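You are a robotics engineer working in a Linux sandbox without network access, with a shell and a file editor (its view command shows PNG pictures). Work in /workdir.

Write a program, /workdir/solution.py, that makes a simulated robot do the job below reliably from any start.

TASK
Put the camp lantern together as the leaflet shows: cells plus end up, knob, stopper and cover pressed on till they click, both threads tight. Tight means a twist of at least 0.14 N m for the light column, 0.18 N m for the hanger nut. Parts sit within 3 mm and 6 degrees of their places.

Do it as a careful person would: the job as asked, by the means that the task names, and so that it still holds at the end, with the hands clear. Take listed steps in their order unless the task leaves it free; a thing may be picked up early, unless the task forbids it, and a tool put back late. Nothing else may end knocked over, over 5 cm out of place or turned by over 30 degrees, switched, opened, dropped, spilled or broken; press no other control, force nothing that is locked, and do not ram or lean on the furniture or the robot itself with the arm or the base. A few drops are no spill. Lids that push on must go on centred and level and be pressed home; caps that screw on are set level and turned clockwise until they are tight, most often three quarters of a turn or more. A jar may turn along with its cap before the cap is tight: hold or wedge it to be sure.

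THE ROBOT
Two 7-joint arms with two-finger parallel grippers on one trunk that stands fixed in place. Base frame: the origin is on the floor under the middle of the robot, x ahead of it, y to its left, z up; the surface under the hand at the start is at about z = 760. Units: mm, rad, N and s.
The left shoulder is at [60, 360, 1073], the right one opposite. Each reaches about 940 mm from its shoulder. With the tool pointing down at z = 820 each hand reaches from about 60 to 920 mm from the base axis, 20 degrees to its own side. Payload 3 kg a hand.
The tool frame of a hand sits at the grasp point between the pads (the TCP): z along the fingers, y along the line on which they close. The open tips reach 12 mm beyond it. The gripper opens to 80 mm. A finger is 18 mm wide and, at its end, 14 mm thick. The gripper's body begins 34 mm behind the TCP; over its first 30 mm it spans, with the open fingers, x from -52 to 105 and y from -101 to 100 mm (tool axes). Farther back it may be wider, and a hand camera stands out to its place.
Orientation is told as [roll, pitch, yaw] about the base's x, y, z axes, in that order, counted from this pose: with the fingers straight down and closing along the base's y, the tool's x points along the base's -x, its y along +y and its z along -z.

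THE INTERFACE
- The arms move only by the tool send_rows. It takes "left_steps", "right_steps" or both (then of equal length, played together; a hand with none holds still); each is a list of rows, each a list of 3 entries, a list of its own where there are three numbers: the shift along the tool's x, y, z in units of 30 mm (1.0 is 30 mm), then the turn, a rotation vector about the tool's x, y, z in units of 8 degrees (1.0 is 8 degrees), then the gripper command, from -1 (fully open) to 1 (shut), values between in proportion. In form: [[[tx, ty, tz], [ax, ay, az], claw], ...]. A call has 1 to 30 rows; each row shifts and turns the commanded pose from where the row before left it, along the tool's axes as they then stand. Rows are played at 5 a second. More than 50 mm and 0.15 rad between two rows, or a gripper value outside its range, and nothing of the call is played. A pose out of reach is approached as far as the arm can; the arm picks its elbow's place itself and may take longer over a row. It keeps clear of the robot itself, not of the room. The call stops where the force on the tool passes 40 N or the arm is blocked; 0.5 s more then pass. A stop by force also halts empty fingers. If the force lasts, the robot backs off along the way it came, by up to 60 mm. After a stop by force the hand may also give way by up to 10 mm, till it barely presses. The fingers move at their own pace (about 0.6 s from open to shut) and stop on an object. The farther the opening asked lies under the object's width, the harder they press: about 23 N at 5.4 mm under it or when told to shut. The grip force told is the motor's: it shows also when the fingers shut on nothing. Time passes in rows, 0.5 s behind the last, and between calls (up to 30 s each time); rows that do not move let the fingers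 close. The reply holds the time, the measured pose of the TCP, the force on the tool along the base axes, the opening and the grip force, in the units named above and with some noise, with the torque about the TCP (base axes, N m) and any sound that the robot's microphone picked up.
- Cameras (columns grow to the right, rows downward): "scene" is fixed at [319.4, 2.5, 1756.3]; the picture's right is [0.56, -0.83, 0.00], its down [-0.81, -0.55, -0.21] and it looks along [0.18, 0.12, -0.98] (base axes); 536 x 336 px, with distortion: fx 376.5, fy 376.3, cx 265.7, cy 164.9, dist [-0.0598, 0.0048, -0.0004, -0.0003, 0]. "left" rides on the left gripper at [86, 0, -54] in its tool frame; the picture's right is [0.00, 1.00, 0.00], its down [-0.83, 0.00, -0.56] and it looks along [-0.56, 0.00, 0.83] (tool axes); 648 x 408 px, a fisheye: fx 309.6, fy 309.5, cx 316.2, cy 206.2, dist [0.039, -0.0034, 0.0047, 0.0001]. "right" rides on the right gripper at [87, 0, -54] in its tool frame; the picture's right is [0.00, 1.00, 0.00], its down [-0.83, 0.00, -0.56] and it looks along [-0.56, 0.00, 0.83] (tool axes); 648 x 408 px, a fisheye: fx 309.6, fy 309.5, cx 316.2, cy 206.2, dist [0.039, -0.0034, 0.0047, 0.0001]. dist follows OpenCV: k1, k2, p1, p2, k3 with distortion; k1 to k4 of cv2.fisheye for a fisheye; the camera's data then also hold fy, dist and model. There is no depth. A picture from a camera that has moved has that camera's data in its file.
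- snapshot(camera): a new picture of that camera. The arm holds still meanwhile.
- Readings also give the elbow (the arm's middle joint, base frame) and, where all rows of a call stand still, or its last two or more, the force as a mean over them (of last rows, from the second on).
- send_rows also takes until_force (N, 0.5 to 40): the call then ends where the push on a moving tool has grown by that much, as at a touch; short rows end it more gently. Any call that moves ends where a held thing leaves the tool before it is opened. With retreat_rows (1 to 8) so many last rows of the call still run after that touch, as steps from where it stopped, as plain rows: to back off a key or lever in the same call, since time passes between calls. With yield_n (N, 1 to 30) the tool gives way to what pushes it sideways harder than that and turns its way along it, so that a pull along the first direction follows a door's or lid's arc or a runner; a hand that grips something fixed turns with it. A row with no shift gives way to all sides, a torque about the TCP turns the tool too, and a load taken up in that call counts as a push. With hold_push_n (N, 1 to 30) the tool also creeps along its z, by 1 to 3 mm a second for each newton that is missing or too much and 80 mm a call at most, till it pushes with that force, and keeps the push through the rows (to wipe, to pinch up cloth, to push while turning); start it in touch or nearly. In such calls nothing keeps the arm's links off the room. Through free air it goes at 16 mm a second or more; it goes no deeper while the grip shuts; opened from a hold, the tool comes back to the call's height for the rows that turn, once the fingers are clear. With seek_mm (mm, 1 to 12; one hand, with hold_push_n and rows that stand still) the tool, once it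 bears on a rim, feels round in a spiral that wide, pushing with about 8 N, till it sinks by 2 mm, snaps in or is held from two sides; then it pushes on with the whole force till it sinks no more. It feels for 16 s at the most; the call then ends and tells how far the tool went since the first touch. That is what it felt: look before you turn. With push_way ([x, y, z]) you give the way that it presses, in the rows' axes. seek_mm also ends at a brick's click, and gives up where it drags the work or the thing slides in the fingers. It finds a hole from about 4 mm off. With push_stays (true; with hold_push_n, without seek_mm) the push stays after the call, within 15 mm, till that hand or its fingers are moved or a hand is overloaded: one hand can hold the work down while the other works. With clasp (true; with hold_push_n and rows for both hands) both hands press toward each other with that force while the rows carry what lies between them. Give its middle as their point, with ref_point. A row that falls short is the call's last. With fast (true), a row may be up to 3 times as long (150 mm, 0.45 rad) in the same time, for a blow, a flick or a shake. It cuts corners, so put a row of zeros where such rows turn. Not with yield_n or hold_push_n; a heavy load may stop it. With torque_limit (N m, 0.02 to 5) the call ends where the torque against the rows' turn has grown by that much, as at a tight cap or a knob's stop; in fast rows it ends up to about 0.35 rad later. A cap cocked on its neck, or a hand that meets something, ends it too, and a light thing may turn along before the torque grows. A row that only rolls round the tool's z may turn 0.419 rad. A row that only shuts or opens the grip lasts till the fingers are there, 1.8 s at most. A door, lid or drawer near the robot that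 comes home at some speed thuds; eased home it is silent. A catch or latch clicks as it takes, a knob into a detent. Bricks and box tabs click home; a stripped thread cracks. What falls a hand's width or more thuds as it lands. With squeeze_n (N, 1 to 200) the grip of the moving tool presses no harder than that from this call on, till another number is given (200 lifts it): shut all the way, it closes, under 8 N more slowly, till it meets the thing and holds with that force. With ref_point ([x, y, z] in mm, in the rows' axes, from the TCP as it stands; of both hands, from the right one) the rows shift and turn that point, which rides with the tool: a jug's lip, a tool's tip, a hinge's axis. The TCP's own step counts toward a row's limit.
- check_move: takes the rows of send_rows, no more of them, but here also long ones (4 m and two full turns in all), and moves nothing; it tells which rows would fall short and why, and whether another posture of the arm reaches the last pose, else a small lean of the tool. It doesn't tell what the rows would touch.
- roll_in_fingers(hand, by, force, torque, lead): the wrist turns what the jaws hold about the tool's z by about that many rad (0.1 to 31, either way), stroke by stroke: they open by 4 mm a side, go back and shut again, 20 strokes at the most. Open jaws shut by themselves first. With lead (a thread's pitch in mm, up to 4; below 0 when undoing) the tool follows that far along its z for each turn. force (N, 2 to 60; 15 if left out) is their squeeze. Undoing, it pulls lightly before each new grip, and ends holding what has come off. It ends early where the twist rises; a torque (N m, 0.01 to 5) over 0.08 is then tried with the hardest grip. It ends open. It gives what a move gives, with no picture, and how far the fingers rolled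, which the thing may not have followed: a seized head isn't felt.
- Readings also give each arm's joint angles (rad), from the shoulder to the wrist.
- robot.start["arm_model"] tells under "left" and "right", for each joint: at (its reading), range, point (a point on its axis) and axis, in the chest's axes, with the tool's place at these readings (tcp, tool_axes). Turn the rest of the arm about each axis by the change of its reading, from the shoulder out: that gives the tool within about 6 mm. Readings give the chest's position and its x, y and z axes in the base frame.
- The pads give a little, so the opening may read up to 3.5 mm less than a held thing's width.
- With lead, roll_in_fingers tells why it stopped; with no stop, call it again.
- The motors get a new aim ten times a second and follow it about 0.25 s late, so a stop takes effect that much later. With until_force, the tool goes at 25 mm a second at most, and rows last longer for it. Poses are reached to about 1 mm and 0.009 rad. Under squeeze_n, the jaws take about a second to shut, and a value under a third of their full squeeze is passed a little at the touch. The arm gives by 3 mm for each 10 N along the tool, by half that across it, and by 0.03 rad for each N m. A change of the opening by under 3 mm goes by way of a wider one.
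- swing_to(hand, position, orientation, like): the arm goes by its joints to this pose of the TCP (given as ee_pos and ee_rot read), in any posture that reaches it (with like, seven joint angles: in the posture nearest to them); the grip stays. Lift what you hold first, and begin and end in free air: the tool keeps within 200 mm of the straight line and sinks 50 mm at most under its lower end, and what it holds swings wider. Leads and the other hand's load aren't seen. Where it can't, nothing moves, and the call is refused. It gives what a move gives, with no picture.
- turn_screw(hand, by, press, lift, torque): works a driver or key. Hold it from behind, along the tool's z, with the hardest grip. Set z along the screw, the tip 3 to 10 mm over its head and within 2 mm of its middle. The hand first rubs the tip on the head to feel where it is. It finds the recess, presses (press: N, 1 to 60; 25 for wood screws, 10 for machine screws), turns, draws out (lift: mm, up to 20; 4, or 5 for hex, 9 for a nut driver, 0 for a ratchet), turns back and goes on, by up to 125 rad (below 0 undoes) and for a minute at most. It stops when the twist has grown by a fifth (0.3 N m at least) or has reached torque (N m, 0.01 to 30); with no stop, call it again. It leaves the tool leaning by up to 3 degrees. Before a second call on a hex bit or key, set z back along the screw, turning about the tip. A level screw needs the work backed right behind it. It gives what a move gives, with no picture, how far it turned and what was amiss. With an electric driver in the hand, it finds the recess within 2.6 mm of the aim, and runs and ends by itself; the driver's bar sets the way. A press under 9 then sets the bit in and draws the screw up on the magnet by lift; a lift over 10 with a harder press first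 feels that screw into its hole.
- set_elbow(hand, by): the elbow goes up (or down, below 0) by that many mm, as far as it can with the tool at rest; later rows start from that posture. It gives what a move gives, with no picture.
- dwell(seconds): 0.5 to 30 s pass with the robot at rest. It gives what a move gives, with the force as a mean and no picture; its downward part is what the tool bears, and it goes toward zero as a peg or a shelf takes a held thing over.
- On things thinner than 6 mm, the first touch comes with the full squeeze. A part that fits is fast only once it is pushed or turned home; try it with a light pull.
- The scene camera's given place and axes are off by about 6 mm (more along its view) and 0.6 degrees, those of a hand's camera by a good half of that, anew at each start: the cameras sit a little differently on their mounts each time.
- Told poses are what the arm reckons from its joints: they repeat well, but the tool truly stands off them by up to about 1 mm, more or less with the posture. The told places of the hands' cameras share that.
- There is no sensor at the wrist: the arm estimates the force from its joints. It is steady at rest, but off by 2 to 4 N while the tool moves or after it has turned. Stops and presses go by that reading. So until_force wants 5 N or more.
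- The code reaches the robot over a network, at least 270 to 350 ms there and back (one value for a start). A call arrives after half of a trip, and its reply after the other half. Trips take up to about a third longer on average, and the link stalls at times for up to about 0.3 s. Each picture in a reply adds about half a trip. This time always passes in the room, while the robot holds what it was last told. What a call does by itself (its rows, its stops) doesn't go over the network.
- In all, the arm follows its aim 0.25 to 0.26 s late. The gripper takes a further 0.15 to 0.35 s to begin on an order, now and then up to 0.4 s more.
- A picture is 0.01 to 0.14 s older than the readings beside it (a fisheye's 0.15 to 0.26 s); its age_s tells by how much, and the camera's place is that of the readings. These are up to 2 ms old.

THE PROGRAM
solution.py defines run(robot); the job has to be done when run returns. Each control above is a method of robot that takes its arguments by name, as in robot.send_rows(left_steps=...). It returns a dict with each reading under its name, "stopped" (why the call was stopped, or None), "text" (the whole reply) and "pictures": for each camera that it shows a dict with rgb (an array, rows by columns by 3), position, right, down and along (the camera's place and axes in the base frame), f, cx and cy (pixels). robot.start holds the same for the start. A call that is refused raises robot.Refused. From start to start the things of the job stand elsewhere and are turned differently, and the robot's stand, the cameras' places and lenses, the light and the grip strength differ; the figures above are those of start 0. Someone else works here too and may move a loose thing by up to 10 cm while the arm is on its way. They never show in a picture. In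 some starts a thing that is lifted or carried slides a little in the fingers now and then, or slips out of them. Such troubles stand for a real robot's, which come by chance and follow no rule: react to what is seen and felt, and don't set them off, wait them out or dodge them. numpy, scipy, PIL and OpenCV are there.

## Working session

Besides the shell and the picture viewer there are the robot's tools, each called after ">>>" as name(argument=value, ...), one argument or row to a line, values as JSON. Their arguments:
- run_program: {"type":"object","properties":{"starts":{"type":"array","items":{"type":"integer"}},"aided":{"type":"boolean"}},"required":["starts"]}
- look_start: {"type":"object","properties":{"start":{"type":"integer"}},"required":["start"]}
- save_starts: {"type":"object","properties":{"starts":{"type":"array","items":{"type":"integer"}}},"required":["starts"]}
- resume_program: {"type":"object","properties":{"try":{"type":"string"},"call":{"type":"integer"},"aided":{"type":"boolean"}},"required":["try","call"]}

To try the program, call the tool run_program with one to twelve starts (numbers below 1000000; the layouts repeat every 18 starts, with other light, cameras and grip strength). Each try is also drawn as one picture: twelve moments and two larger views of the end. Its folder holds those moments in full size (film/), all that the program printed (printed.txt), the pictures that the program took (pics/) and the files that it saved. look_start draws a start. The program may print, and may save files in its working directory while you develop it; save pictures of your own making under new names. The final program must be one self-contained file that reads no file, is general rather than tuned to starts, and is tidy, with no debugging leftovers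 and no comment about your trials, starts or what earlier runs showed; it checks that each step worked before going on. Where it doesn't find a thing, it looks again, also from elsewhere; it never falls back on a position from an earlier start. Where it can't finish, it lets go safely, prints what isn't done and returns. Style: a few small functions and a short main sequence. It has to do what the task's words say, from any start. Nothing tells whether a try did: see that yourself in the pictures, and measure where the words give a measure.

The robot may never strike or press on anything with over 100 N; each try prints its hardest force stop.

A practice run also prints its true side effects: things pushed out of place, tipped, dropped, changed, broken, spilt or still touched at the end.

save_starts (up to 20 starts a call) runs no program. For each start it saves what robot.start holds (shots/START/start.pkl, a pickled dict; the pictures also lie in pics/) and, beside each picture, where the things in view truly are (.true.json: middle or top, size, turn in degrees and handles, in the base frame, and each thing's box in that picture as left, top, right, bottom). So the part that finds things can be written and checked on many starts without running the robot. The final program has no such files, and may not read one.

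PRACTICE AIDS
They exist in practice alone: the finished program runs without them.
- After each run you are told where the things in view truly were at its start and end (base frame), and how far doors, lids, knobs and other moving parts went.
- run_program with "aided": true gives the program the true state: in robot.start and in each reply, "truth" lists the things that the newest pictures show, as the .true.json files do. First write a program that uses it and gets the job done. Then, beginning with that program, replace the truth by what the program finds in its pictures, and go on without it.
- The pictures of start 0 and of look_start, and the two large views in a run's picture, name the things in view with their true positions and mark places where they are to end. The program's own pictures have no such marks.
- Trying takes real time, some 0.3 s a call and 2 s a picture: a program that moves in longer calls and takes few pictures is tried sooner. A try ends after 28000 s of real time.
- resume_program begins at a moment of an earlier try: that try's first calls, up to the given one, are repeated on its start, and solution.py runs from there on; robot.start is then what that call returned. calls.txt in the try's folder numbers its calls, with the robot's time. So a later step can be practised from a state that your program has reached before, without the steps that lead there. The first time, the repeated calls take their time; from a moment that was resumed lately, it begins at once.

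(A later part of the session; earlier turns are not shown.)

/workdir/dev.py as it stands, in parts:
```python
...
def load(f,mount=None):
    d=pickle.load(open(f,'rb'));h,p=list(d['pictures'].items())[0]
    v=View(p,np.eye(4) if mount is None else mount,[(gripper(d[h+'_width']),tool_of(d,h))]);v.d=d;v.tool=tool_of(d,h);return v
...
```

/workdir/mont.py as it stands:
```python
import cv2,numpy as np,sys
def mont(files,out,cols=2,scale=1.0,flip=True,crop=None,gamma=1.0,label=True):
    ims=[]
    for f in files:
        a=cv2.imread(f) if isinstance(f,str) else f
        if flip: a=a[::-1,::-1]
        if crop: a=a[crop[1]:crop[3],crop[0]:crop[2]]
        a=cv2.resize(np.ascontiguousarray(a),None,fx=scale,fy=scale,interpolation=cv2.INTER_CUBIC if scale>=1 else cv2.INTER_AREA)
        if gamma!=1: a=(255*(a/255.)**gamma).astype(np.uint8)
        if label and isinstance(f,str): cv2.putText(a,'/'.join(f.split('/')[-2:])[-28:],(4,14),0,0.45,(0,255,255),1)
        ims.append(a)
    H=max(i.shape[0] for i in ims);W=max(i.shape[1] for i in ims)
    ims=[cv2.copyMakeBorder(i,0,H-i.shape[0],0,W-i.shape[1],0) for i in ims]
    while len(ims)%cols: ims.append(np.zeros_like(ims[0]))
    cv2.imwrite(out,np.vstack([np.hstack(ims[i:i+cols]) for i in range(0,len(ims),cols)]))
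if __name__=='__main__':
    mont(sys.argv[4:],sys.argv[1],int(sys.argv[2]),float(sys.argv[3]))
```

View /workdir/start0/pics/000_scene.png

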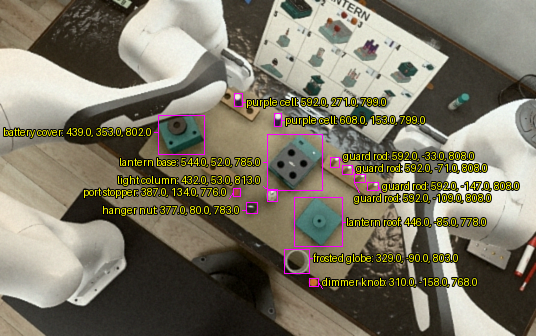

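```bash
cd /workdir && sed -n 150,400p survey.txt; cat shots/0/pics/*scene*.true.json 2>/dev/null | head -50; ls shots/0 shots/0/*; cat runs/008_start16/printed.txt | head -40
```

```text
   guard rod      [592.0, -197.0, 808.0] [10.0, 10.0, 85.0] -90.0 0 [766.0, 851.0] 
   guard rod      [592.0, -159.0, 808.0] [10.0, 10.0, 85.0] -90.0 0 [766.0, 851.0] 
   guard rod      [592.0, -121.0, 808.0] [10.0, 10.0, 85.0] -90.0 0 [766.0, 851.0] 
   guard rod      [592.0, -83.0, 808.0] [10.0, 10.0, 85.0] -90.0 0 [766.0, 851.0] 
   hanger nut     [409.0, -257.0, 783.0] [28.0, 28.0, 34.0] 47.0 0 [766.0, 800.0] 
   lantern base   [574.0, 15.0, 785.0] [92.0, 124.0, 38.0] 6.0 0 [766.0, 804.0] 
   lantern roof   [476.0, -124.0, 778.0] [92.0, 92.0, 25.0] -104.0 0 [766.0, 791.0] 
   light column   [476.0, 61.0, 813.0] [26.0, 26.0, 94.0] 171.0 0 [766.0, 860.0] 
   port stopper   [448.0, -28.0, 776.0] [20.0, 14.0, 21.0] 110.0 0 [766.0, 787.0] 
   purple cell    [546.0, 313.0, 799.0] [18.0, 18.0, 66.0] -88.0 0 [766.0, 831.0] 
   purple cell    [592.0, 221.0, 799.0] [18.0, 18.0, 66.0] -90.0 0 [766.0, 831.0] 
   purple cell    [592.0, 259.0, 799.0] [18.0, 18.0, 66.0] -90.0 0 [766.0, 831.0] 
   purple cell    [597.0, 151.0, 799.0] [18.0, 18.0, 66.0] 83.0 0 [766.0, 831.0] 
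--- 9
[610.7, 169.5, 1088.6] [510.4, -367.4, 1093.7] [ 276.7 -108.1 1754.7] [-0.0, -0.0, 1072.9] 16
   battery cover  [482.0, 260.0, 802.0] [92.0, 92.0, 72.0] 152.0 0 [766.0, 838.0] 
   dimmer knob    [571.0, -124.0, 774.0] [20.0, 20.0, 16.0] 160.0 0 [766.0, 782.0] 
   frosted globe  [591.0, 166.0, 803.0] [57.0, 57.0, 74.0] -99.0 0 [766.0, 840.0] 
   guard rod      [692.0, -247.0, 808.0] [10.0, 10.0, 85.0] -90.0 0 [766.0, 851.0] 
   guard rod      [692.0, -209.0, 808.0] [10.0, 10.0, 85.0] -90.0 0 [766.0, 851.0] 
   guard rod      [692.0, -171.0, 808.0] [10.0, 10.0, 85.0] -90.0 0 [766.0, 851.0] 
   guard rod      [692.0, -133.0, 808.0] [10.0, 10.0, 85.0] -90.0 0 [766.0, 851.0] 
   hanger nut     [571.0, -304.0, 783.0] [28.0, 28.0, 34.0] 75.0 0 [766.0, 800.0] 
   lantern base   [697.0, -29.0, 785.0] [92.0, 124.0, 38.0] -37.0 0 [766.0, 804.0] 
   lantern roof   [462.0, -237.0, 778.0] [92.0, 92.0, 25.0] -116.0 0 [766.0, 791.0] 
   light column   [492.0, -94.0, 813.0] [26.0, 26.0, 94.0] 132.0 0 [766.0, 860.0] 
   port stopper   [432.0, -134.0, 776.0] [20.0, 14.0, 21.0] -141.0 0 [766.0, 787.0] 
   purple cell    [692.0, 133.0, 799.0] [18.0, 18.0, 66.0] -90.0 0 [766.0, 831.0] 
   purple cell    [692.0, 171.0, 799.0] [18.0, 18.0, 66.0] -90.0 0 [766.0, 831.0] 
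   purple cell    [692.0, 209.0, 799.0] [18.0, 18.0, 66.0] -90.0 0 [766.0, 831.0] 
   purple cell    [692.0, 247.0, 799.0] [18.0, 18.0, 66.0] -90.0 0 [766.0, 831.0] 
--- 10
[643.9, 175.0, 1031.4] [582.5, -329.2, 1040.9] [ 333.4 -189.4 1736.3] [-0.0, 0.1, 1073.1] 16
   battery cover  [587.0, 247.0, 802.0] [92.0, 92.0, 72.0] -41.0 0 [766.0, 838.0] 
   dimmer knob    [529.0, 8.0, 774.0] [20.0, 20.0, 16.0] 87.0 0 [766.0, 782.0] 
   frosted globe  [457.0, -131.0, 801.0] [57.0, 57.0, 74.0] 162.0 8 [759.0, 842.0] 
   guard rod      [743.0, -251.0, 808.0] [10.0, 10.0, 85.0] -91.0 0 [766.0, 851.0] 
   guard rod      [744.0, -213.0, 808.0] [10.0, 10.0, 85.0] -91.0 0 [766.0, 851.0] 
   guard rod      [745.0, -175.0, 808.0] [10.0, 10.0, 85.0] -91.0 0 [766.0, 851.0] 
   guard rod      [745.0, -137.0, 808.0] [10.0, 10.0, 85.0] -91.0 0 [766.0, 851.0] 
   hanger nut     [551.0, -176.0, 783.0] [28.0, 28.0, 34.0] 28.0 0 [766.0, 800.0] 
   lantern base   [691.0, -4.0, 785.0] [92.0, 124.0, 38.0] -91.0 0 [766.0, 804.0] 
   lantern roof   [646.0, -285.0, 778.0] [92.0, 92.0, 25.0] 140.0 0 [766.0, 791.0] 
   light column   [633.0, -163.0, 813.0] [26.0, 26.0, 94.0] -37.0 0 [766.0, 860.0] 
   port stopper   [537.0, -72.0, 776.0] [20.0, 14.0, 21.0] -179.0 0 [766.0, 787.0] 
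   purple cell    [693.0, 74.0, 799.0] [18.0, 18.0, 66.0] -111.0 0 [766.0, 831.0] 
   purple cell    [746.0, 283.0, 799.0] [18.0, 18.0, 66.0] -179.0 0 [766.0, 831.0] 
   purple cell    [750.0, 166.0, 799.0] [18.0, 18.0, 66.0] -91.0 0 [766.0, 831.0] 
   purple cell    [751.0, 204.0, 799.0] [18.0, 18.0, 66.0] -91.0 0 [766.0, 831.0] 
--- 11
[469.1, 208.6, 1057.9] [654.8, -216.9, 1096.7] [ 424.1  135.3 1782.8] [0.1, -0.1, 1073.1] 16
   battery cover  [539.0, 332.0, 802.0] [92.0, 92.0, 72.0] -125.0 0 [766.0, 838.0] 
   dimmer knob    [614.0, -30.0, 774.0] [20.0, 20.0, 16.0] -101.0 0 [766.0, 782.0] 
   frosted globe  [519.0, -55.0, 803.0] [57.0, 57.0, 74.0] 150.0 0 [766.0, 840.0] 
   guard rod      [742.0, -197.0, 808.0] [10.0, 10.0, 85.0] -90.0 0 [766.0, 851.0] 
   guard rod      [742.0, -159.0, 808.0] [10.0, 10.0, 85.0] -90.0 0 [766.0, 851.0] 
   guard rod      [742.0, -121.0, 808.0] [10.0, 10.0, 85.0] -90.0 0 [766.0, 851.0] 
   guard rod      [742.0, -83.0, 808.0] [10.0, 10.0, 85.0] -90.0 0 [766.0, 851.0] 
   hanger nut     [548.0, -213.0, 783.0] [28.0, 28.0, 34.0] -113.0 0 [766.0, 800.0] 
   lantern base   [737.0, 59.0, 785.0] [92.0, 124.0, 38.0] -66.0 0 [766.0, 804.0] 
   lantern roof   [665.0, -233.0, 778.0] [92.0, 92.0, 25.0] 173.0 0 [766.0, 791.0] 
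   light column   [635.0, 335.0, 813.0] [26.0, 26.0, 94.0] 107.0 0 [766.0, 860.0] 
   port stopper   [540.0, 70.0, 776.0] [20.0, 14.0, 21.0] -134.0 0 [766.0, 787.0] 
   purple cell    [742.0, 183.0, 799.0] [18.0, 18.0, 66.0] -90.0 0 [766.0, 831.0] 
   purple cell    [742.0, 221.0, 799.0] [18.0, 18.0, 66.0] -90.0 0 [766.0, 831.0] 
   purple cell    [742.0, 259.0, 799.0] [18.0, 18.0, 66.0] -90.0 0 [766.0, 831.0] 
   purple cell    [742.0, 297.0, 799.0] [18.0, 18.0, 66.0] -90.0 0 [766.0, 831.0] 
--- 12
[500.2, 160.7, 1116.5] [595.7, -329.8, 1043.6] [ 397.6  135.8 1754.9] [0.0, 0.2, 1072.8] 16
   battery cover  [560.0, 211.0, 802.0] [92.0, 92.0, 72.0] 163.0 0 [766.0, 838.0] 
   dimmer knob    [546.0, -218.0, 774.0] [20.0, 20.0, 16.0] 162.0 0 [766.0, 782.0] 
   frosted globe  [538.0, -95.0, 803.0] [57.0, 57.0, 74.0] -71.0 0 [766.0, 840.0] 
   guard rod      [792.0, -297.0, 808.0] [10.0, 10.0, 85.0] -90.0 0 [766.0, 851.0] 
   guard rod      [792.0, -259.0, 808.0] [10.0, 10.0, 85.0] -90.0 0 [766.0, 851.0] 
   guard rod      [792.0, -221.0, 808.0] [10.0, 10.0, 85.0] -90.0 0 [766.0, 851.0] 
   guard rod      [792.0, -183.0, 808.0] [10.0, 10.0, 85.0] -90.0 0 [766.0, 851.0] 
   hanger nut     [698.0, -362.0, 783.0] [28.0, 28.0, 34.0] -21.0 0 [766.0, 800.0] 
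   lantern base   [824.0, -59.0, 785.0] [92.0, 124.0, 38.0] -5.0 0 [766.0, 804.0] 
   lantern roof   [684.0, -218.0, 778.0] [92.0, 92.0, 25.0] -143.0 0 [766.0, 791.0] 
   light column   [506.0, 36.0, 807.0] [26.0, 26.0, 94.0] -38.0 0 [760.0, 854.0] 
   port stopper   [505.0, -34.0, 770.0] [20.0, 14.0, 21.0] -147.0 0 [760.0, 781.0] 
   purple cell    [759.0, 223.0, 799.0] [18.0, 18.0, 66.0] -30.0 0 [766.0, 831.0] 
   purple cell    [792.0, 83.0, 799.0] [18.0, 18.0, 66.0] -90.0 0 [766.0, 831.0] 
   purple cell    [792.0, 121.0, 799.0] [18.0, 18.0, 66.0] -90.0 0 [766.0, 831.0] 
   purple cell    [792.0, 159.0, 799.0] [18.0, 18.0, 66.0] -90.0 0 [766.0, 831.0] 
--- 13
[579.4, 180.9, 1051.4] [598.9, -227.6, 1122.4] [ 265.2  -86.5 1752.2] [0.1, -0.0, 1073.0] 16
   battery cover  [419.0, 306.0, 802.0] [92.0, 92.0, 72.0] 37.0 0 [766.0, 838.0] 
   dimmer knob    [400.0, 104.0, 774.0] [20.0, 20.0, 16.0] 2.0 0 [766.0, 782.0] 
   frosted globe  [463.0, -24.0, 803.0] [57.0, 57.0, 74.0] -135.0 0 [766.0, 840.0] 
   guard rod      [642.0, -197.0, 808.0] [10.0, 10.0, 85.0] -90.0 0 [766.0, 851.0] 
   guard rod      [642.0, -159.0, 808.0] [10.0, 10.0, 85.0] -90.0 0 [766.0, 851.0] 
   guard rod      [642.0, -121.0, 808.0] [10.0, 10.0, 85.0] -90.0 0 [766.0, 851.0] 
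   guard rod      [642.0, -83.0, 808.0] [10.0, 10.0, 85.0] -90.0 0 [766.0, 851.0] 
   hanger nut     [391.0, -216.0, 783.0] [28.0, 28.0, 34.0] -137.0 0 [766.0, 800.0] 
   lantern base   [641.0, 32.0, 785.0] [92.0, 124.0, 38.0] -99.0 0 [766.0, 804.0] 
   lantern roof   [502.0, -163.0, 778.0] [92.0, 92.0, 25.0] 100.0 0 [766.0, 791.0] 
   light column   [487.0, 208.0, 813.0] [26.0, 26.0, 94.0] 18.0 0 [766.0, 860.0] 
   port stopper   [392.0, 51.0, 776.0] [20.0, 14.0, 21.0] 180.0 0 [766.0, 787.0] 
   purple cell    [625.0, 337.0, 799.0] [18.0, 18.0, 66.0] -137.0 0 [766.0, 831.0] 
   purple cell    [641.0, 130.0, 799.0] [18.0, 18.0, 66.0] -123.0 0 [766.0, 831.0] 
   purple cell    [642.0, 221.0, 799.0] [18.0, 18.0, 66.0] -90.0 0 [766.0, 831.0] 
   purple cell    [642.0, 259.0, 799.0] [18.0, 18.0, 66.0] -90.0 0 [766.0, 831.0] 
--- 14
[556.3, 280.4, 1083.2] [513.8, -286.1, 1086.0] [ 306.3   35.9 1740.2] [0.1, -0.1, 1073.1] 16
   battery cover  [507.0, 325.0, 802.0] [92.0, 92.0, 72.0] -35.0 0 [766.0, 838.0] 
   dimmer knob    [514.0, -264.0, 774.0] [20.0, 20.0, 16.0] -148.0 0 [766.0, 782.0] 
   frosted globe  [434.0, -257.0, 803.0] [57.0, 57.0, 74.0] -15.0 0 [766.0, 840.0] 
   guard rod      [642.0, -207.0, 808.0] [10.0, 10.0, 85.0] -92.0 0 [766.0, 851.0] 
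   guard rod      [643.0, -169.0, 808.0] [10.0, 10.0, 85.0] -92.0 0 [766.0, 851.0] 
   guard rod      [645.0, -131.0, 808.0] [10.0, 10.0, 85.0] -92.0 0 [766.0, 851.0] 
   guard rod      [646.0, -93.0, 808.0] [10.0, 10.0, 85.0] -92.0 0 [766.0, 851.0] 
   hanger nut     [454.0, -125.0, 783.0] [28.0, 28.0, 34.0] -47.0 0 [766.0, 800.0] 
   lantern base   [632.0, -7.0, 785.0] [92.0, 124.0, 38.0] 79.0 0 [766.0, 804.0] 
   lantern roof   [538.0, -182.0, 778.0] [92.0, 92.0, 25.0] -92.0 0 [766.0, 791.0] 
   light column   [447.0, 26.0, 813.0] [26.0, 26.0, 94.0] 129.0 0 [766.0, 860.0] 
   port stopper   [515.0, 98.0, 776.0] [20.0, 14.0, 21.0] 113.0 0 [766.0, 787.0] 
   purple cell    [645.0, 115.0, 799.0] [18.0, 18.0, 66.0] 137.0 0 [766.0, 831.0] 
   purple cell    [655.0, 211.0, 799.0] [18.0, 18.0, 66.0] -92.0 0 [766.0, 831.0] 
   purple cell    [656.0, 249.0, 799.0] [18.0, 18.0, 66.0] -92.0 0 [766.0, 831.0] 
   purple cell    [657.0, 287.0, 799.0] [18.0, 18.0, 66.0] -92.0 0 [766.0, 831.0] 
--- 15
[586.1, 158.6, 1051.2] [462.4, -270.9, 1104.6] [ 245.9 -182.  1757.5] [0.1, 0.1, 1073.0] 16
   battery cover  [418.0, 321.0, 802.0] [92.0, 92.0, 72.0] 137.0 0 [766.0, 838.0] 
   dimmer knob    [441.0, -177.0, 774.0] [20.0, 20.0, 16.0] -39.0 0 [766.0, 782.0] 
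   frosted globe  [497.0, -88.0, 803.0] [57.0, 57.0, 74.0] -95.0 0 [766.0, 840.0] 
   guard rod      [642.0, -197.0, 808.0] [10.0, 10.0, 85.0] -90.0 0 [766.0, 851.0] 
   guard rod      [642.0, -159.0, 808.0] [10.0, 10.0, 85.0] -90.0 0 [766.0, 851.0] 
   guard rod      [642.0, -121.0, 808.0] [10.0, 10.0, 85.0] -90.0 0 [766.0, 851.0] 
   guard rod      [642.0, -83.0, 808.0] [10.0, 10.0, 85.0] -90.0 0 [766.0, 851.0] 
   hanger nut     [355.0, -164.0, 777.0] [28.0, 28.0, 34.0] -62.0 0 [760.0, 794.0] 
   lantern base   [633.0, 17.0, 785.0] [92.0, 124.0, 38.0] 76.0 0 [766.0, 804.0] 
   lantern roof   [508.0, -273.0, 778.0] [92.0, 92.0, 25.0] -126.0 5 [760.0, 797.0] 
   light column   [415.0, 93.0, 813.0] [26.0, 26.0, 94.0] -149.0 0 [766.0, 860.0] 
   port stopper   [400.0, -15.0, 776.0] [20.0, 14.0, 21.0] 59.0 0 [766.0, 787.0] 
   purple cell    [615.0, 326.0, 799.0] [18.0, 18.0, 66.0] -113.0 0 [766.0, 831.0] 
   purple cell    [642.0, 221.0, 799.0] [18.0, 18.0, 66.0] -90.0 0 [766.0, 831.0] 
   purple cell    [642.0, 259.0, 799.0] [18.0, 18.0, 66.0] -90.0 0 [766.0, 831.0] 
   purple cell    [724.0, 102.0, 776.0] [18.0, 18.0, 66.0] -40.0 76 [758.0, 795.0] 
--- 16
[625.4, 178.1, 1069.1] [548.7, -377.6, 1092.9] [ 238.6 -139.5 1759.4] [0.0, -0.0, 1073.0] 16
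   battery cover  [562.0, 325.0, 802.0] [92.0, 92.0, 72.0] -36.0 5 [760.0, 844.0] 
   dimmer knob    [596.0, 138.0, 774.0] [20.0, 20.0, 16.0] 6.0 0 [766.0, 782.0] 
   frosted globe  [545.0, -107.0, 803.0] [57.0, 57.0, 74.0] -172.0 0 [766.0, 840.0] 
   guard rod      [692.0, -247.0, 808.0] [10.0, 10.0, 85.0] -90.0 0 [766.0, 851.0] 
   guard rod      [692.0, -209.0, 808.0] [10.0, 10.0, 85.0] -90.0 0 [766.0, 851.0] 
   guard rod      [692.0, -171.0, 808.0] [10.0, 10.0, 85.0] -90.0 0 [766.0, 851.0] 
   guard rod      [692.0, -133.0, 808.0] [10.0, 10.0, 85.0] -90.0 0 [766.0, 851.0] 
   hanger nut     [582.0, -304.0, 783.0] [28.0, 28.0, 34.0] 118.0 0 [766.0, 800.0] 
   lantern base   [636.0, 0.0, 785.0] [92.0, 124.0, 38.0] -90.0 0 [766.0, 804.0] 
   lantern roof   [587.0, -225.0, 778.0] [92.0, 92.0, 25.0] -90.0 0 [766.0, 791.0] 
   light column   [407.0, 58.0, 807.0] [26.0, 26.0, 94.0] 97.0 0 [760.0, 854.0] 
   port stopper   [414.0, -210.0, 770.0] [20.0, 14.0, 21.0] 20.0 0 [760.0, 781.0] 
   purple cell    [639.0, 90.0, 799.0] [18.0, 18.0, 66.0] -50.0 0 [766.0, 831.0] 
   purple cell    [692.0, 171.0, 799.0] [18.0, 18.0, 66.0] -90.0 0 [766.0, 831.0] 
   purple cell    [692.0, 209.0, 799.0] [18.0, 18.0, 66.0] -90.0 0 [766.0, 831.0] 
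   purple cell    [692.0, 247.0, 799.0] [18.0, 18.0, 66.0] -90.0 0 [766.0, 831.0] 
--- 17
[503.1, 251.4, 1076.6] [630.8, -245.5, 1017.8] [ 262.5  -42.1 1740.9] [-0.0, 0.1, 1072.9] 16
   battery cover  [494.0, 352.0, 802.0] [92.0, 92.0, 72.0] 142.0 0 [766.0, 838.0] 
   dimmer knob    [445.0, -138.0, 774.0] [20.0, 20.0, 16.0] -170.0 0 [766.0, 782.0] 
   frosted globe  [451.0, -29.0, 803.0] [57.0, 57.0, 74.0] 115.0 0 [766.0, 840.0] 
   guard rod      [692.0, -197.0, 808.0] [10.0, 10.0, 85.0] -90.0 0 [766.0, 851.0] 
   guard rod      [692.0, -159.0, 808.0] [10.0, 10.0, 85.0] -90.0 0 [766.0, 851.0] 
   guard rod      [692.0, -121.0, 808.0] [10.0, 10.0, 85.0] -90.0 0 [766.0, 851.0] 
   guard rod      [692.0, -83.0, 808.0] [10.0, 10.0, 85.0] -90.0 0 [766.0, 851.0] 
   hanger nut     [512.0, -257.0, 783.0] [28.0, 28.0, 34.0] -40.0 0 [766.0, 800.0] 
   lantern base   [664.0, 61.0, 785.0] [92.0, 124.0, 38.0] -67.0 0 [766.0, 804.0] 
   lantern roof   [587.0, -175.0, 778.0] [92.0, 92.0, 25.0] -90.0 0 [766.0, 791.0] 
   light column   [514.0, 43.0, 813.0] [26.0, 26.0, 94.0] -33.0 0 [766.0, 860.0] 
   port stopper   [441.0, 44.0, 776.0] [20.0, 14.0, 21.0] 132.0 0 [766.0, 787.0] 
   purple cell    [667.0, 330.0, 799.0] [18.0, 18.0, 66.0] 90.0 0 [766.0, 831.0] 
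   purple cell    [692.0, 183.0, 799.0] [18.0, 18.0, 66.0] -90.0 0 [766.0, 831.0] 
   purple cell    [692.0, 221.0, 799.0] [18.0, 18.0, 66.0] -90.0 0 [766.0, 831.0] 
   purple cell    [692.0, 259.0, 799.0] [18.0, 18.0, 66.0] -90.0 0 [766.0, 831.0] 
{"time_s": 0.0, "things": [{"name": "lantern base", "centre": [544.0, 52.0, 785.0], "size": [92.0, 124.0, 38.0], "yaw": 82.0, "tilt": 0, "foot_top_z": [766.0, 804.0], "box": [267, 134, 322, 190]}, {"name": "purple cell", "centre": [591.0, 382.0, 799.0], "size": [18.0, 18.0, 66.0], "yaw": 165.0, "tilt": 0, "foot_top_z": [766.0, 831.0]}, {"name": "purple cell", "centre": [552.0, 357.0, 799.0], "size": [18.0, 18.0, 66.0], "yaw": 157.0, "tilt": 0, "foot_top_z": [766.0, 831.0]}, {"name": "purple cell", "centre": [592.0, 271.0, 799.0], "size": [18.0, 18.0, 66.0], "yaw": -90.0, "tilt": 0, "foot_top_z": [766.0, 831.0], "box": [234, 93, 242, 106]}, {"name": "purple cell", "centre": [608.0, 153.0, 799.0], "size": [18.0, 18.0, 66.0], "yaw": 41.0, "tilt": 0, "foot_top_z": [766.0, 831.0], "box": [274, 113, 281, 126]}, {"name": "frosted globe", "centre": [329.0, -90.0, 803.0], "size": [57.0, 57.0, 74.0], "yaw": -124.0, "tilt": 0, "foot_top_z": [766.0, 840.0], "box": [284, 249, 309, 273]}, {"name": "guard rod", "centre": [592.0, -33.0, 808.0], "size": [10.0, 10.0, 85.0], "yaw": -90.0, "tilt": 0, "foot_top_z": [766.0, 851.0], "box": [330, 157, 339, 167]}, {"name": "guard rod", "centre": [592.0, -71.0, 808.0], "size": [10.0, 10.0, 85.0], "yaw": -90.0, "tilt": 0, "foot_top_z": [766.0, 851.0], "box": [342, 165, 352, 174]}, {"name": "guard rod", "centre": [592.0, -109.0, 808.0], "size": [10.0, 10.0, 85.0], "yaw": -90.0, "tilt": 0, "foot_top_z": [766.0, 851.0], "box": [354, 174, 365, 182]}, {"name": "guard rod", "centre": [592.0, -147.0, 808.0], "size":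 [10.0, 10.0, 85.0], "yaw": -90.0, "tilt": 0, "foot_top_z": [766.0, 851.0], "box": [367, 182, 378, 190]}, {"name": "lantern roof", "centre": [446.0, -85.0, 778.0], "size": [92.0, 92.0, 25.0], "yaw": 85.0, "tilt": 0, "foot_top_z": [766.0, 791.0], "box": [294, 197, 342, 246]}, {"name": "dimmer knob", "centre": [310.0, -158.0, 768.0], "size": [20.0, 20.0, 16.0], "yaw": -175.0, "tilt": 0, "foot_top_z": [760.0, 776.0], "box": [309, 278, 318, 286]}, {"name": "port stopper", "centre": [387.0, 134.0, 776.0], "size": [20.0, 14.0, 21.0], "yaw": -153.0, "tilt": 0, "foot_top_z": [766.0, 787.0], "box": [233, 188, 240, 196]}, {"name": "battery cover", "centre": [439.0, 353.0, 802.0], "size": [92.0, 92.0, 72.0], "yaw": 149.0, "tilt": 0, "foot_top_z": [766.0, 838.0], "box": [158, 115, 204, 154]}, {"name": "light column", "centre": [432.0, 53.0, 813.0], "size": [26.0, 26.0, 94.0], "yaw": -177.0, "tilt": 0, "foot_top_z": [766.0, 860.0], "box": [267, 189, 277, 201]}, {"name": "hanger nut", "centre": [377.0, 80.0, 783.0], "size": [28.0, 28.0, 34.0], "yaw": -66.0, "tilt": 0, "foot_top_z": [766.0, 800.0], "box": [246, 202, 257, 213]}]}shots/0/start.pkl

shots/0:
pics
start.pkl

shots/0/pics:
000_left.json
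000_left.png
000_left.true.json
000_right.json
000_right.png
000_right.true.json
000_scene.json
000_scene.png
000_scene.true.json
start [{'name': 'lantern base', 'centre': [636.0, 0.0, 785.0], 'size': [92.0, 124.0, 38.0], 'yaw': -90.0, 'tilt': 0, 'foot_top_z': [766.0, 804.0]}]
 t 7.6 [651.8   0.5 821.6] [ 0.11 -0.17 90.01] F [-3.7, -0.5, 1.9] T [-0.14, -0.47, 0.0] w 39.9 gf 0.0 None []
time: 10.1
left_ee_pos: [399.3, 398.9, 1079.7]
left_ee_rot: [-0.002, 0.002, 0.0]
left_ft_force: [1.6, 0.0, 0.7]
left_mean force: [1.56, -0.15, 0.71]
left_ft_torque: [-0.03, 0.06, -0.06]
left_width: 80.0
left_finger_force: 0.1
left_joint angles: [0.017, -0.667, -0.12, 2.665, -0.08, 1.143, -0.044]
left_elbow: [-70.9, 372.0, 1371.8]
right_ee_pos: [652.3, 0.6, 816.2]
right_ee_rot: [0.0, -0.001, 1.569]
right_ft_force: [-6.7, -2.5, 9.9]
right_mean force: [-5.66, -1.89, 7.65]
right_ft_torque: [-0.39, -0.44, 0.08]
right_width: 40.1
right_finger_force: 0.7
right_joint angles: [0.319, 0.794, 0.265, 1.597, -0.267, 0.787, -0.871]
right_elbow: [319.9, -251.2, 1237.9]
right joints allow a turn about the tool's z of: [3.491, -3.142]
chest position: [-0.2, -0.0, 1073.0]
chest axes: [[1.0, 0.0, 0.0002], [0.0, 1.0, 0.0], [-0.0002, 0.0, 1.0]]
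drag t 11.7 [654.3   8.7 816.4] [-0.11  0.   89.78] F [-3.6, -7.1, 10.7] T [-0.25, -0.33, 0.27] w 39.9 gf 0.1 None []
drag [{'name': 'lantern base', 'centre': [636.0, 0.0, 785.0], 'size': [92.0, 124.0, 38.0], 'yaw': -90.0, 'tilt': 0, 'foot_top_z': [766.0, 804.0]}]
drag t 13.9 [652.8  22.4 816.6] [ 0.   0.  89.9] F [-8.0, -11.5, 18.5] T [-0.52, -1.14, -0.07] w 39.9 gf 0.1 None []
drag [{'name': 'lantern base', 'centre': [636.0, 0.0, 785.0], 'size': [92.0, 124.0, 38.0], 'yaw': -90.0, 'tilt': 0, 'foot_top_z': [766.0, 804.0]}]
STOP stopped in row 4 (right hand): the force on the tool passed its limit at 40 N (the readings are from after the stop); the commanded pose is now the measured one
drag t 16.2 [652.5  31.5 816.1] [ 0.   0.  89.9] F [-3.5, -1.7, 3.5] T [-0.09, -0.49, 0.1] w 39.9 gf 0.3 stopped in row 4 (right hand): the force on the tool passed its limit at 40 N (the readings are from after the stop); the commanded pose is now the measured one []
drag [{'name': 'lantern base', 'centre': [636.0, 0.0, 785.0], 'size': [92.0, 124.0, 38.0], 'yaw': -90.0, 'tilt': 0, 'foot_top_z': [766.0, 804.0]}]
turn t 19.4 [653.1  31.3 816.4] [ 0.    0.   69.79] F [-1.8, -2.7, 9.3] T [-0.2, -0.15, 0.0] w 39.9 gf 0.1 None []
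turn [{'name': 'lantern base', 'centre': [636.0, 0.0, 785.0], 'size': [92.0, 124.0, 38.0], 'yaw': -90.0, 'tilt': 0, 'foot_top_z': [766.0, 804.0]}]
push t 31.6 [652.3 -54.4 796.3] [  0.    -0.11 -89.9 ] F [0.8, -2.7, 1.2] T [0.03, 0.36, -0.18] w 30.0 gf 0.1 None []
push [{'name': 'lantern base', 'centre': [636.0, 1.0, 785.0], 'size': [92.0, 124.0, 38.0], 'yaw': -90.0, 'tilt': 0, 'foot_top_z': [766.0, 804.0]}]
push t 33.8 [652.4 -43.  797.5] [  0.    -0.11 -89.9 ] F [0.4, -5.5, -0.2] T [0.18, 0.25, -0.05] w 30.0 gf 0.5 None []
push [{'name': 'lantern base', 'centre': [636.0, 12.0, 785.0], 'size': [92.0, 124.0, 38.0], 'yaw': -90.0, 'tilt': 0, 'foot_top_z': [766.0, 804.0]}]
push t 36.0 [652.  -33.8 797. ] [  0.    -0.11 -89.9 ] F [1.6, -3.9, 2.0] T [0.05, 0.42, -0.03] w 30.0 gf 0.1 None []
push [{'name': 'lantern base', 'centre': [636.0, 22.0, 785.0], 'size': [92.0, 124.0, 38.0], 'yaw': -90.0, 'tilt': 0, 'foot_top_z': [766.0, 804.0]}]
push t 38.2 [652.4 -23.3 796.6] [  0.    -0.11 -89.9 ] F [2.3, -3.1, 0.0] T [0.03, 0.58, -0.15] w 30.0 gf 0.0 None []
```

```bash
cd /workdir && python -c "
import pickle
d=pickle.load(open('shots/0/start.pkl','rb'))
for k,v in d.items():
    if k not in('pictures',): print(k,':',v)
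for k,v in d['pictures'].items(): print(k,{a:b for a,b in v.items() if a!='rgb'})
"
```

```text
stopped : None
text : time: 0.0
left_ee_pos: [554.0, 295.2, 1023.2]
left_ee_rot: [0.0, 0.0, -0.002]
left_ft_force: [0.0, 0.0, 0.0]
left_ft_torque: [0.0, 0.0, 0.0]
left_width: 80.0
left_finger_force: 0.1
left_joint angles: [0.077, -0.091, 0.054, 2.306, 0.005, 0.927, 0.126]
left_elbow: [113.0, 352.1, 1395.1]
right_ee_pos: [600.2, -189.4, 1089.7]
right_ee_rot: [0.0, 0.0, -0.001]
right_ft_force: [0.0, 0.0, 0.0]
right_ft_torque: [0.0, 0.0, 0.0]
right_width: 80.0
right_finger_force: 0.0
right_joint angles: [0.229, 0.044, 0.079, 1.967, -0.003, 1.131, 0.311]
right_elbow: [152.1, -331.9, 1385.1]
chest position: [-0.2, -0.1, 1073.0]
chest axes: [[1.0, -0.0002, 0.0], [0.0002, 1.0, 0.0], [0.0, 0.0, 1.0]]
time : 0.0
left_ee_pos : [554.0, 295.2, 1023.2]
left_ee_rot : [0.0, 0.0, -0.002]
left_ft_force : [0.0, 0.0, 0.0]
left_ft_torque : [0.0, 0.0, 0.0]
left_width : 80.0
left_finger_force : 0.1
left_joint angles : [0.077, -0.091, 0.054, 2.306, 0.005, 0.927, 0.126]
left_elbow : [113.0, 352.1, 1395.1]
right_ee_pos : [600.2, -189.4, 1089.7]
right_ee_rot : [0.0, 0.0, -0.001]
right_ft_force : [0.0, 0.0, 0.0]
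right_ft_torque : [0.0, 0.0, 0.0]
right_width : 80.0
right_finger_force : 0.0
right_joint angles : [0.229, 0.044, 0.079, 1.967, -0.003, 1.131, 0.311]
right_elbow : [152.1, -331.9, 1385.1]
chest position : [-0.2, -0.1, 1073.0]
chest axes : [[1.0, -0.0002, 0.0], [0.0002, 1.0, 0.0], [0.0, 0.0, 1.0]]
arm_model : {'left': {'at': [0.07592, -0.09023, 0.05358, 2.30575, 0.00576, 0.92642, 0.12479], 'range': [[-2.86234, 2.86234], [-1.72788, 1.72788], [-2.86234, 2.86234], [0.10472, 3.03687], [-2.86234, 2.86234], [-0.57596, 3.12414], [-3.64774, 2.07694]], 'point': [[60.0, 360.0, 0.0], [60.0, 360.0, 0.0], [31.6, 362.2, 314.7], [113.1, 351.5, 322.1], [466.7, 306.4, 157.2], [466.7, 306.4, 157.2], [553.9, 295.3, 50.2]], 'axis': [[0.0, 0.0, -1.0], [0.0759, 0.9971, 0.0], [0.0898, -0.0068, -0.9959], [0.1289, 0.9916, 0.0048], [-0.7929, 0.1002, 0.6011], [0.1255, 0.9921, 0.0002], [0.0006, -0.0003, 1.0]], 'slides': [False, False, False, False, False, False, False], 'tcp': [553.9, 295.4, -49.8], 'tool_axes': [[-1.0, 0.001, 0.0006], [0.001, 1.0, 0.0003], [-0.0006, 0.0003, -1.0]]}, 'right': {'at': [0.22951, 0.04276, 0.07784, 1.96734, -0.00384, 1.13167, 0.30997], 'range': [[-2.86234, 2.86234], [-1.72788, 1.72788], [-2.86234, 2.86234], [0.10472, 3.03687], [-2.86234, 2.86234], [-0.57596, 3.12414], [-3.64774, 2.07694]], 'point': [[60.0, -360.0, 0.0], [60.0, -360.0, 0.0], [73.2, -356.9, 315.7], [151.7, -332.0, 312.2], [516.3, -216.0, 223.6], [516.3, -216.0, 223.6], [600.2, -189.2, 116.6]], 'axis': [[0.0, 0.0, 1.0], [-0.2274, 0.9738, 0.0], [0.0417, 0.0097, 0.9991], [-0.3025, 0.9532, 0.0033], [0.8623, 0.2751, -0.4253], [-0.304, 0.9527, -0.0001], [0.0, -0.0001, -1.0]], 'slides': [False, False, False, False, False, False, False], 'tcp': [600.2, -189.2, 16.6], 'tool_axes': [[-1.0, 0.0011, 0.0], [0.0011, 1.0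, -0.0001], [0.0, -0.0001, -1.0]]}}
scene {'position': array([ 319.4,    2.5, 1756.3]), 'right': array([ 0.5584, -0.8295,  0.    ]), 'down': array([-0.8107, -0.5458, -0.2117]), 'along': array([ 0.1757,  0.1182, -0.9773]), 'f': 376.5, 'cx': 265.7, 'cy': 164.9, 'fy': 376.3, 'dist': array([-0.0598,  0.0048, -0.0004, -0.0003,  0.    ]), 'model': 'radial', 'age_s': 0.035}
right {'position': array([ 513.1, -188.8, 1143.8]), 'right': array([ 1.1e-03,  1.0e+00, -8.0e-04]), 'down': array([ 8.265e-01, -4.000e-04,  5.628e-01]), 'along': array([ 0.5628, -0.0012, -0.8265]), 'f': 309.6, 'cx': 316.2, 'cy': 206.2, 'fy': 309.5, 'dist': array([ 0.039 , -0.0034,  0.0047,  0.0001]), 'model': 'fisheye', 'age_s': 0.226}
left {'position': array([ 467. ,  294.8, 1076.8]), 'right': array([ 1.1e-03,  1.0e+00, -6.0e-04]), 'down': array([ 8.268e-01, -7.000e-04,  5.624e-01]), 'along': array([ 0.5624, -0.0011, -0.8268]), 'f': 309.6, 'cx': 316.2, 'cy': 206.2, 'fy': 309.5, 'dist': array([ 0.039 , -0.0034,  0.0047,  0.0001]), 'model': 'fisheye', 'age_s': 0.235}
```

```bash
cd /workdir && ls runs/004_start0/pics runs/007_start0 | head -80; python - <<'E'
from mont import mont
mont([f'runs/004_start0/leaf{i}.png' for i in (0,2,4,6)],'v/a.png',2,1.4)
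E
```

```text
runs/004_start0/pics:
000_left.json
000_left.png
000_right.json
000_right.png
000_scene.json
000_scene.png
003_left.json
003_left.png
006_left.json
006_left.png
008_left.json
008_left.png
010_left.json
010_left.png
013_left.json
013_left.png
015_left.json
015_left.png
017_left.json
017_left.png

runs/007_start0:
calls.txt
column_below.pkl
column_below.png
column_grip.pkl
column_grip.png
column_own.pkl
column_own.png
column_pre.pkl
column_pre.png
column_side.pkl
column_side.png
column_side2.pkl
column_side2.png
cover_below.pkl
cover_below.png
cover_grip.pkl
cover_grip.png
cover_own.pkl
cover_own.png
cover_pre.pkl
cover_pre.png
cover_side.pkl
cover_side.png
cover_side2.pkl
cover_side2.png
film
film.png
globe_below.pkl
globe_below.png
globe_grip.pkl
globe_grip.png
globe_own.pkl
globe_own.png
globe_pre.pkl
globe_pre.png
globe_side.pkl
globe_side.png
globe_side2.pkl
globe_side2.png
knob_below.pkl
knob_below.png
knob_grip.pkl
knob_grip.png
knob_own.pkl
knob_own.png
knob_pre.pkl
knob_pre.png
knob_side.pkl
knob_side.png
knob_side2.pkl
knob_side2.png
nut_below.pkl
nut_below.png
nut_grip.pkl
nut_grip.png
nut_own.pkl
nut_own.png
```

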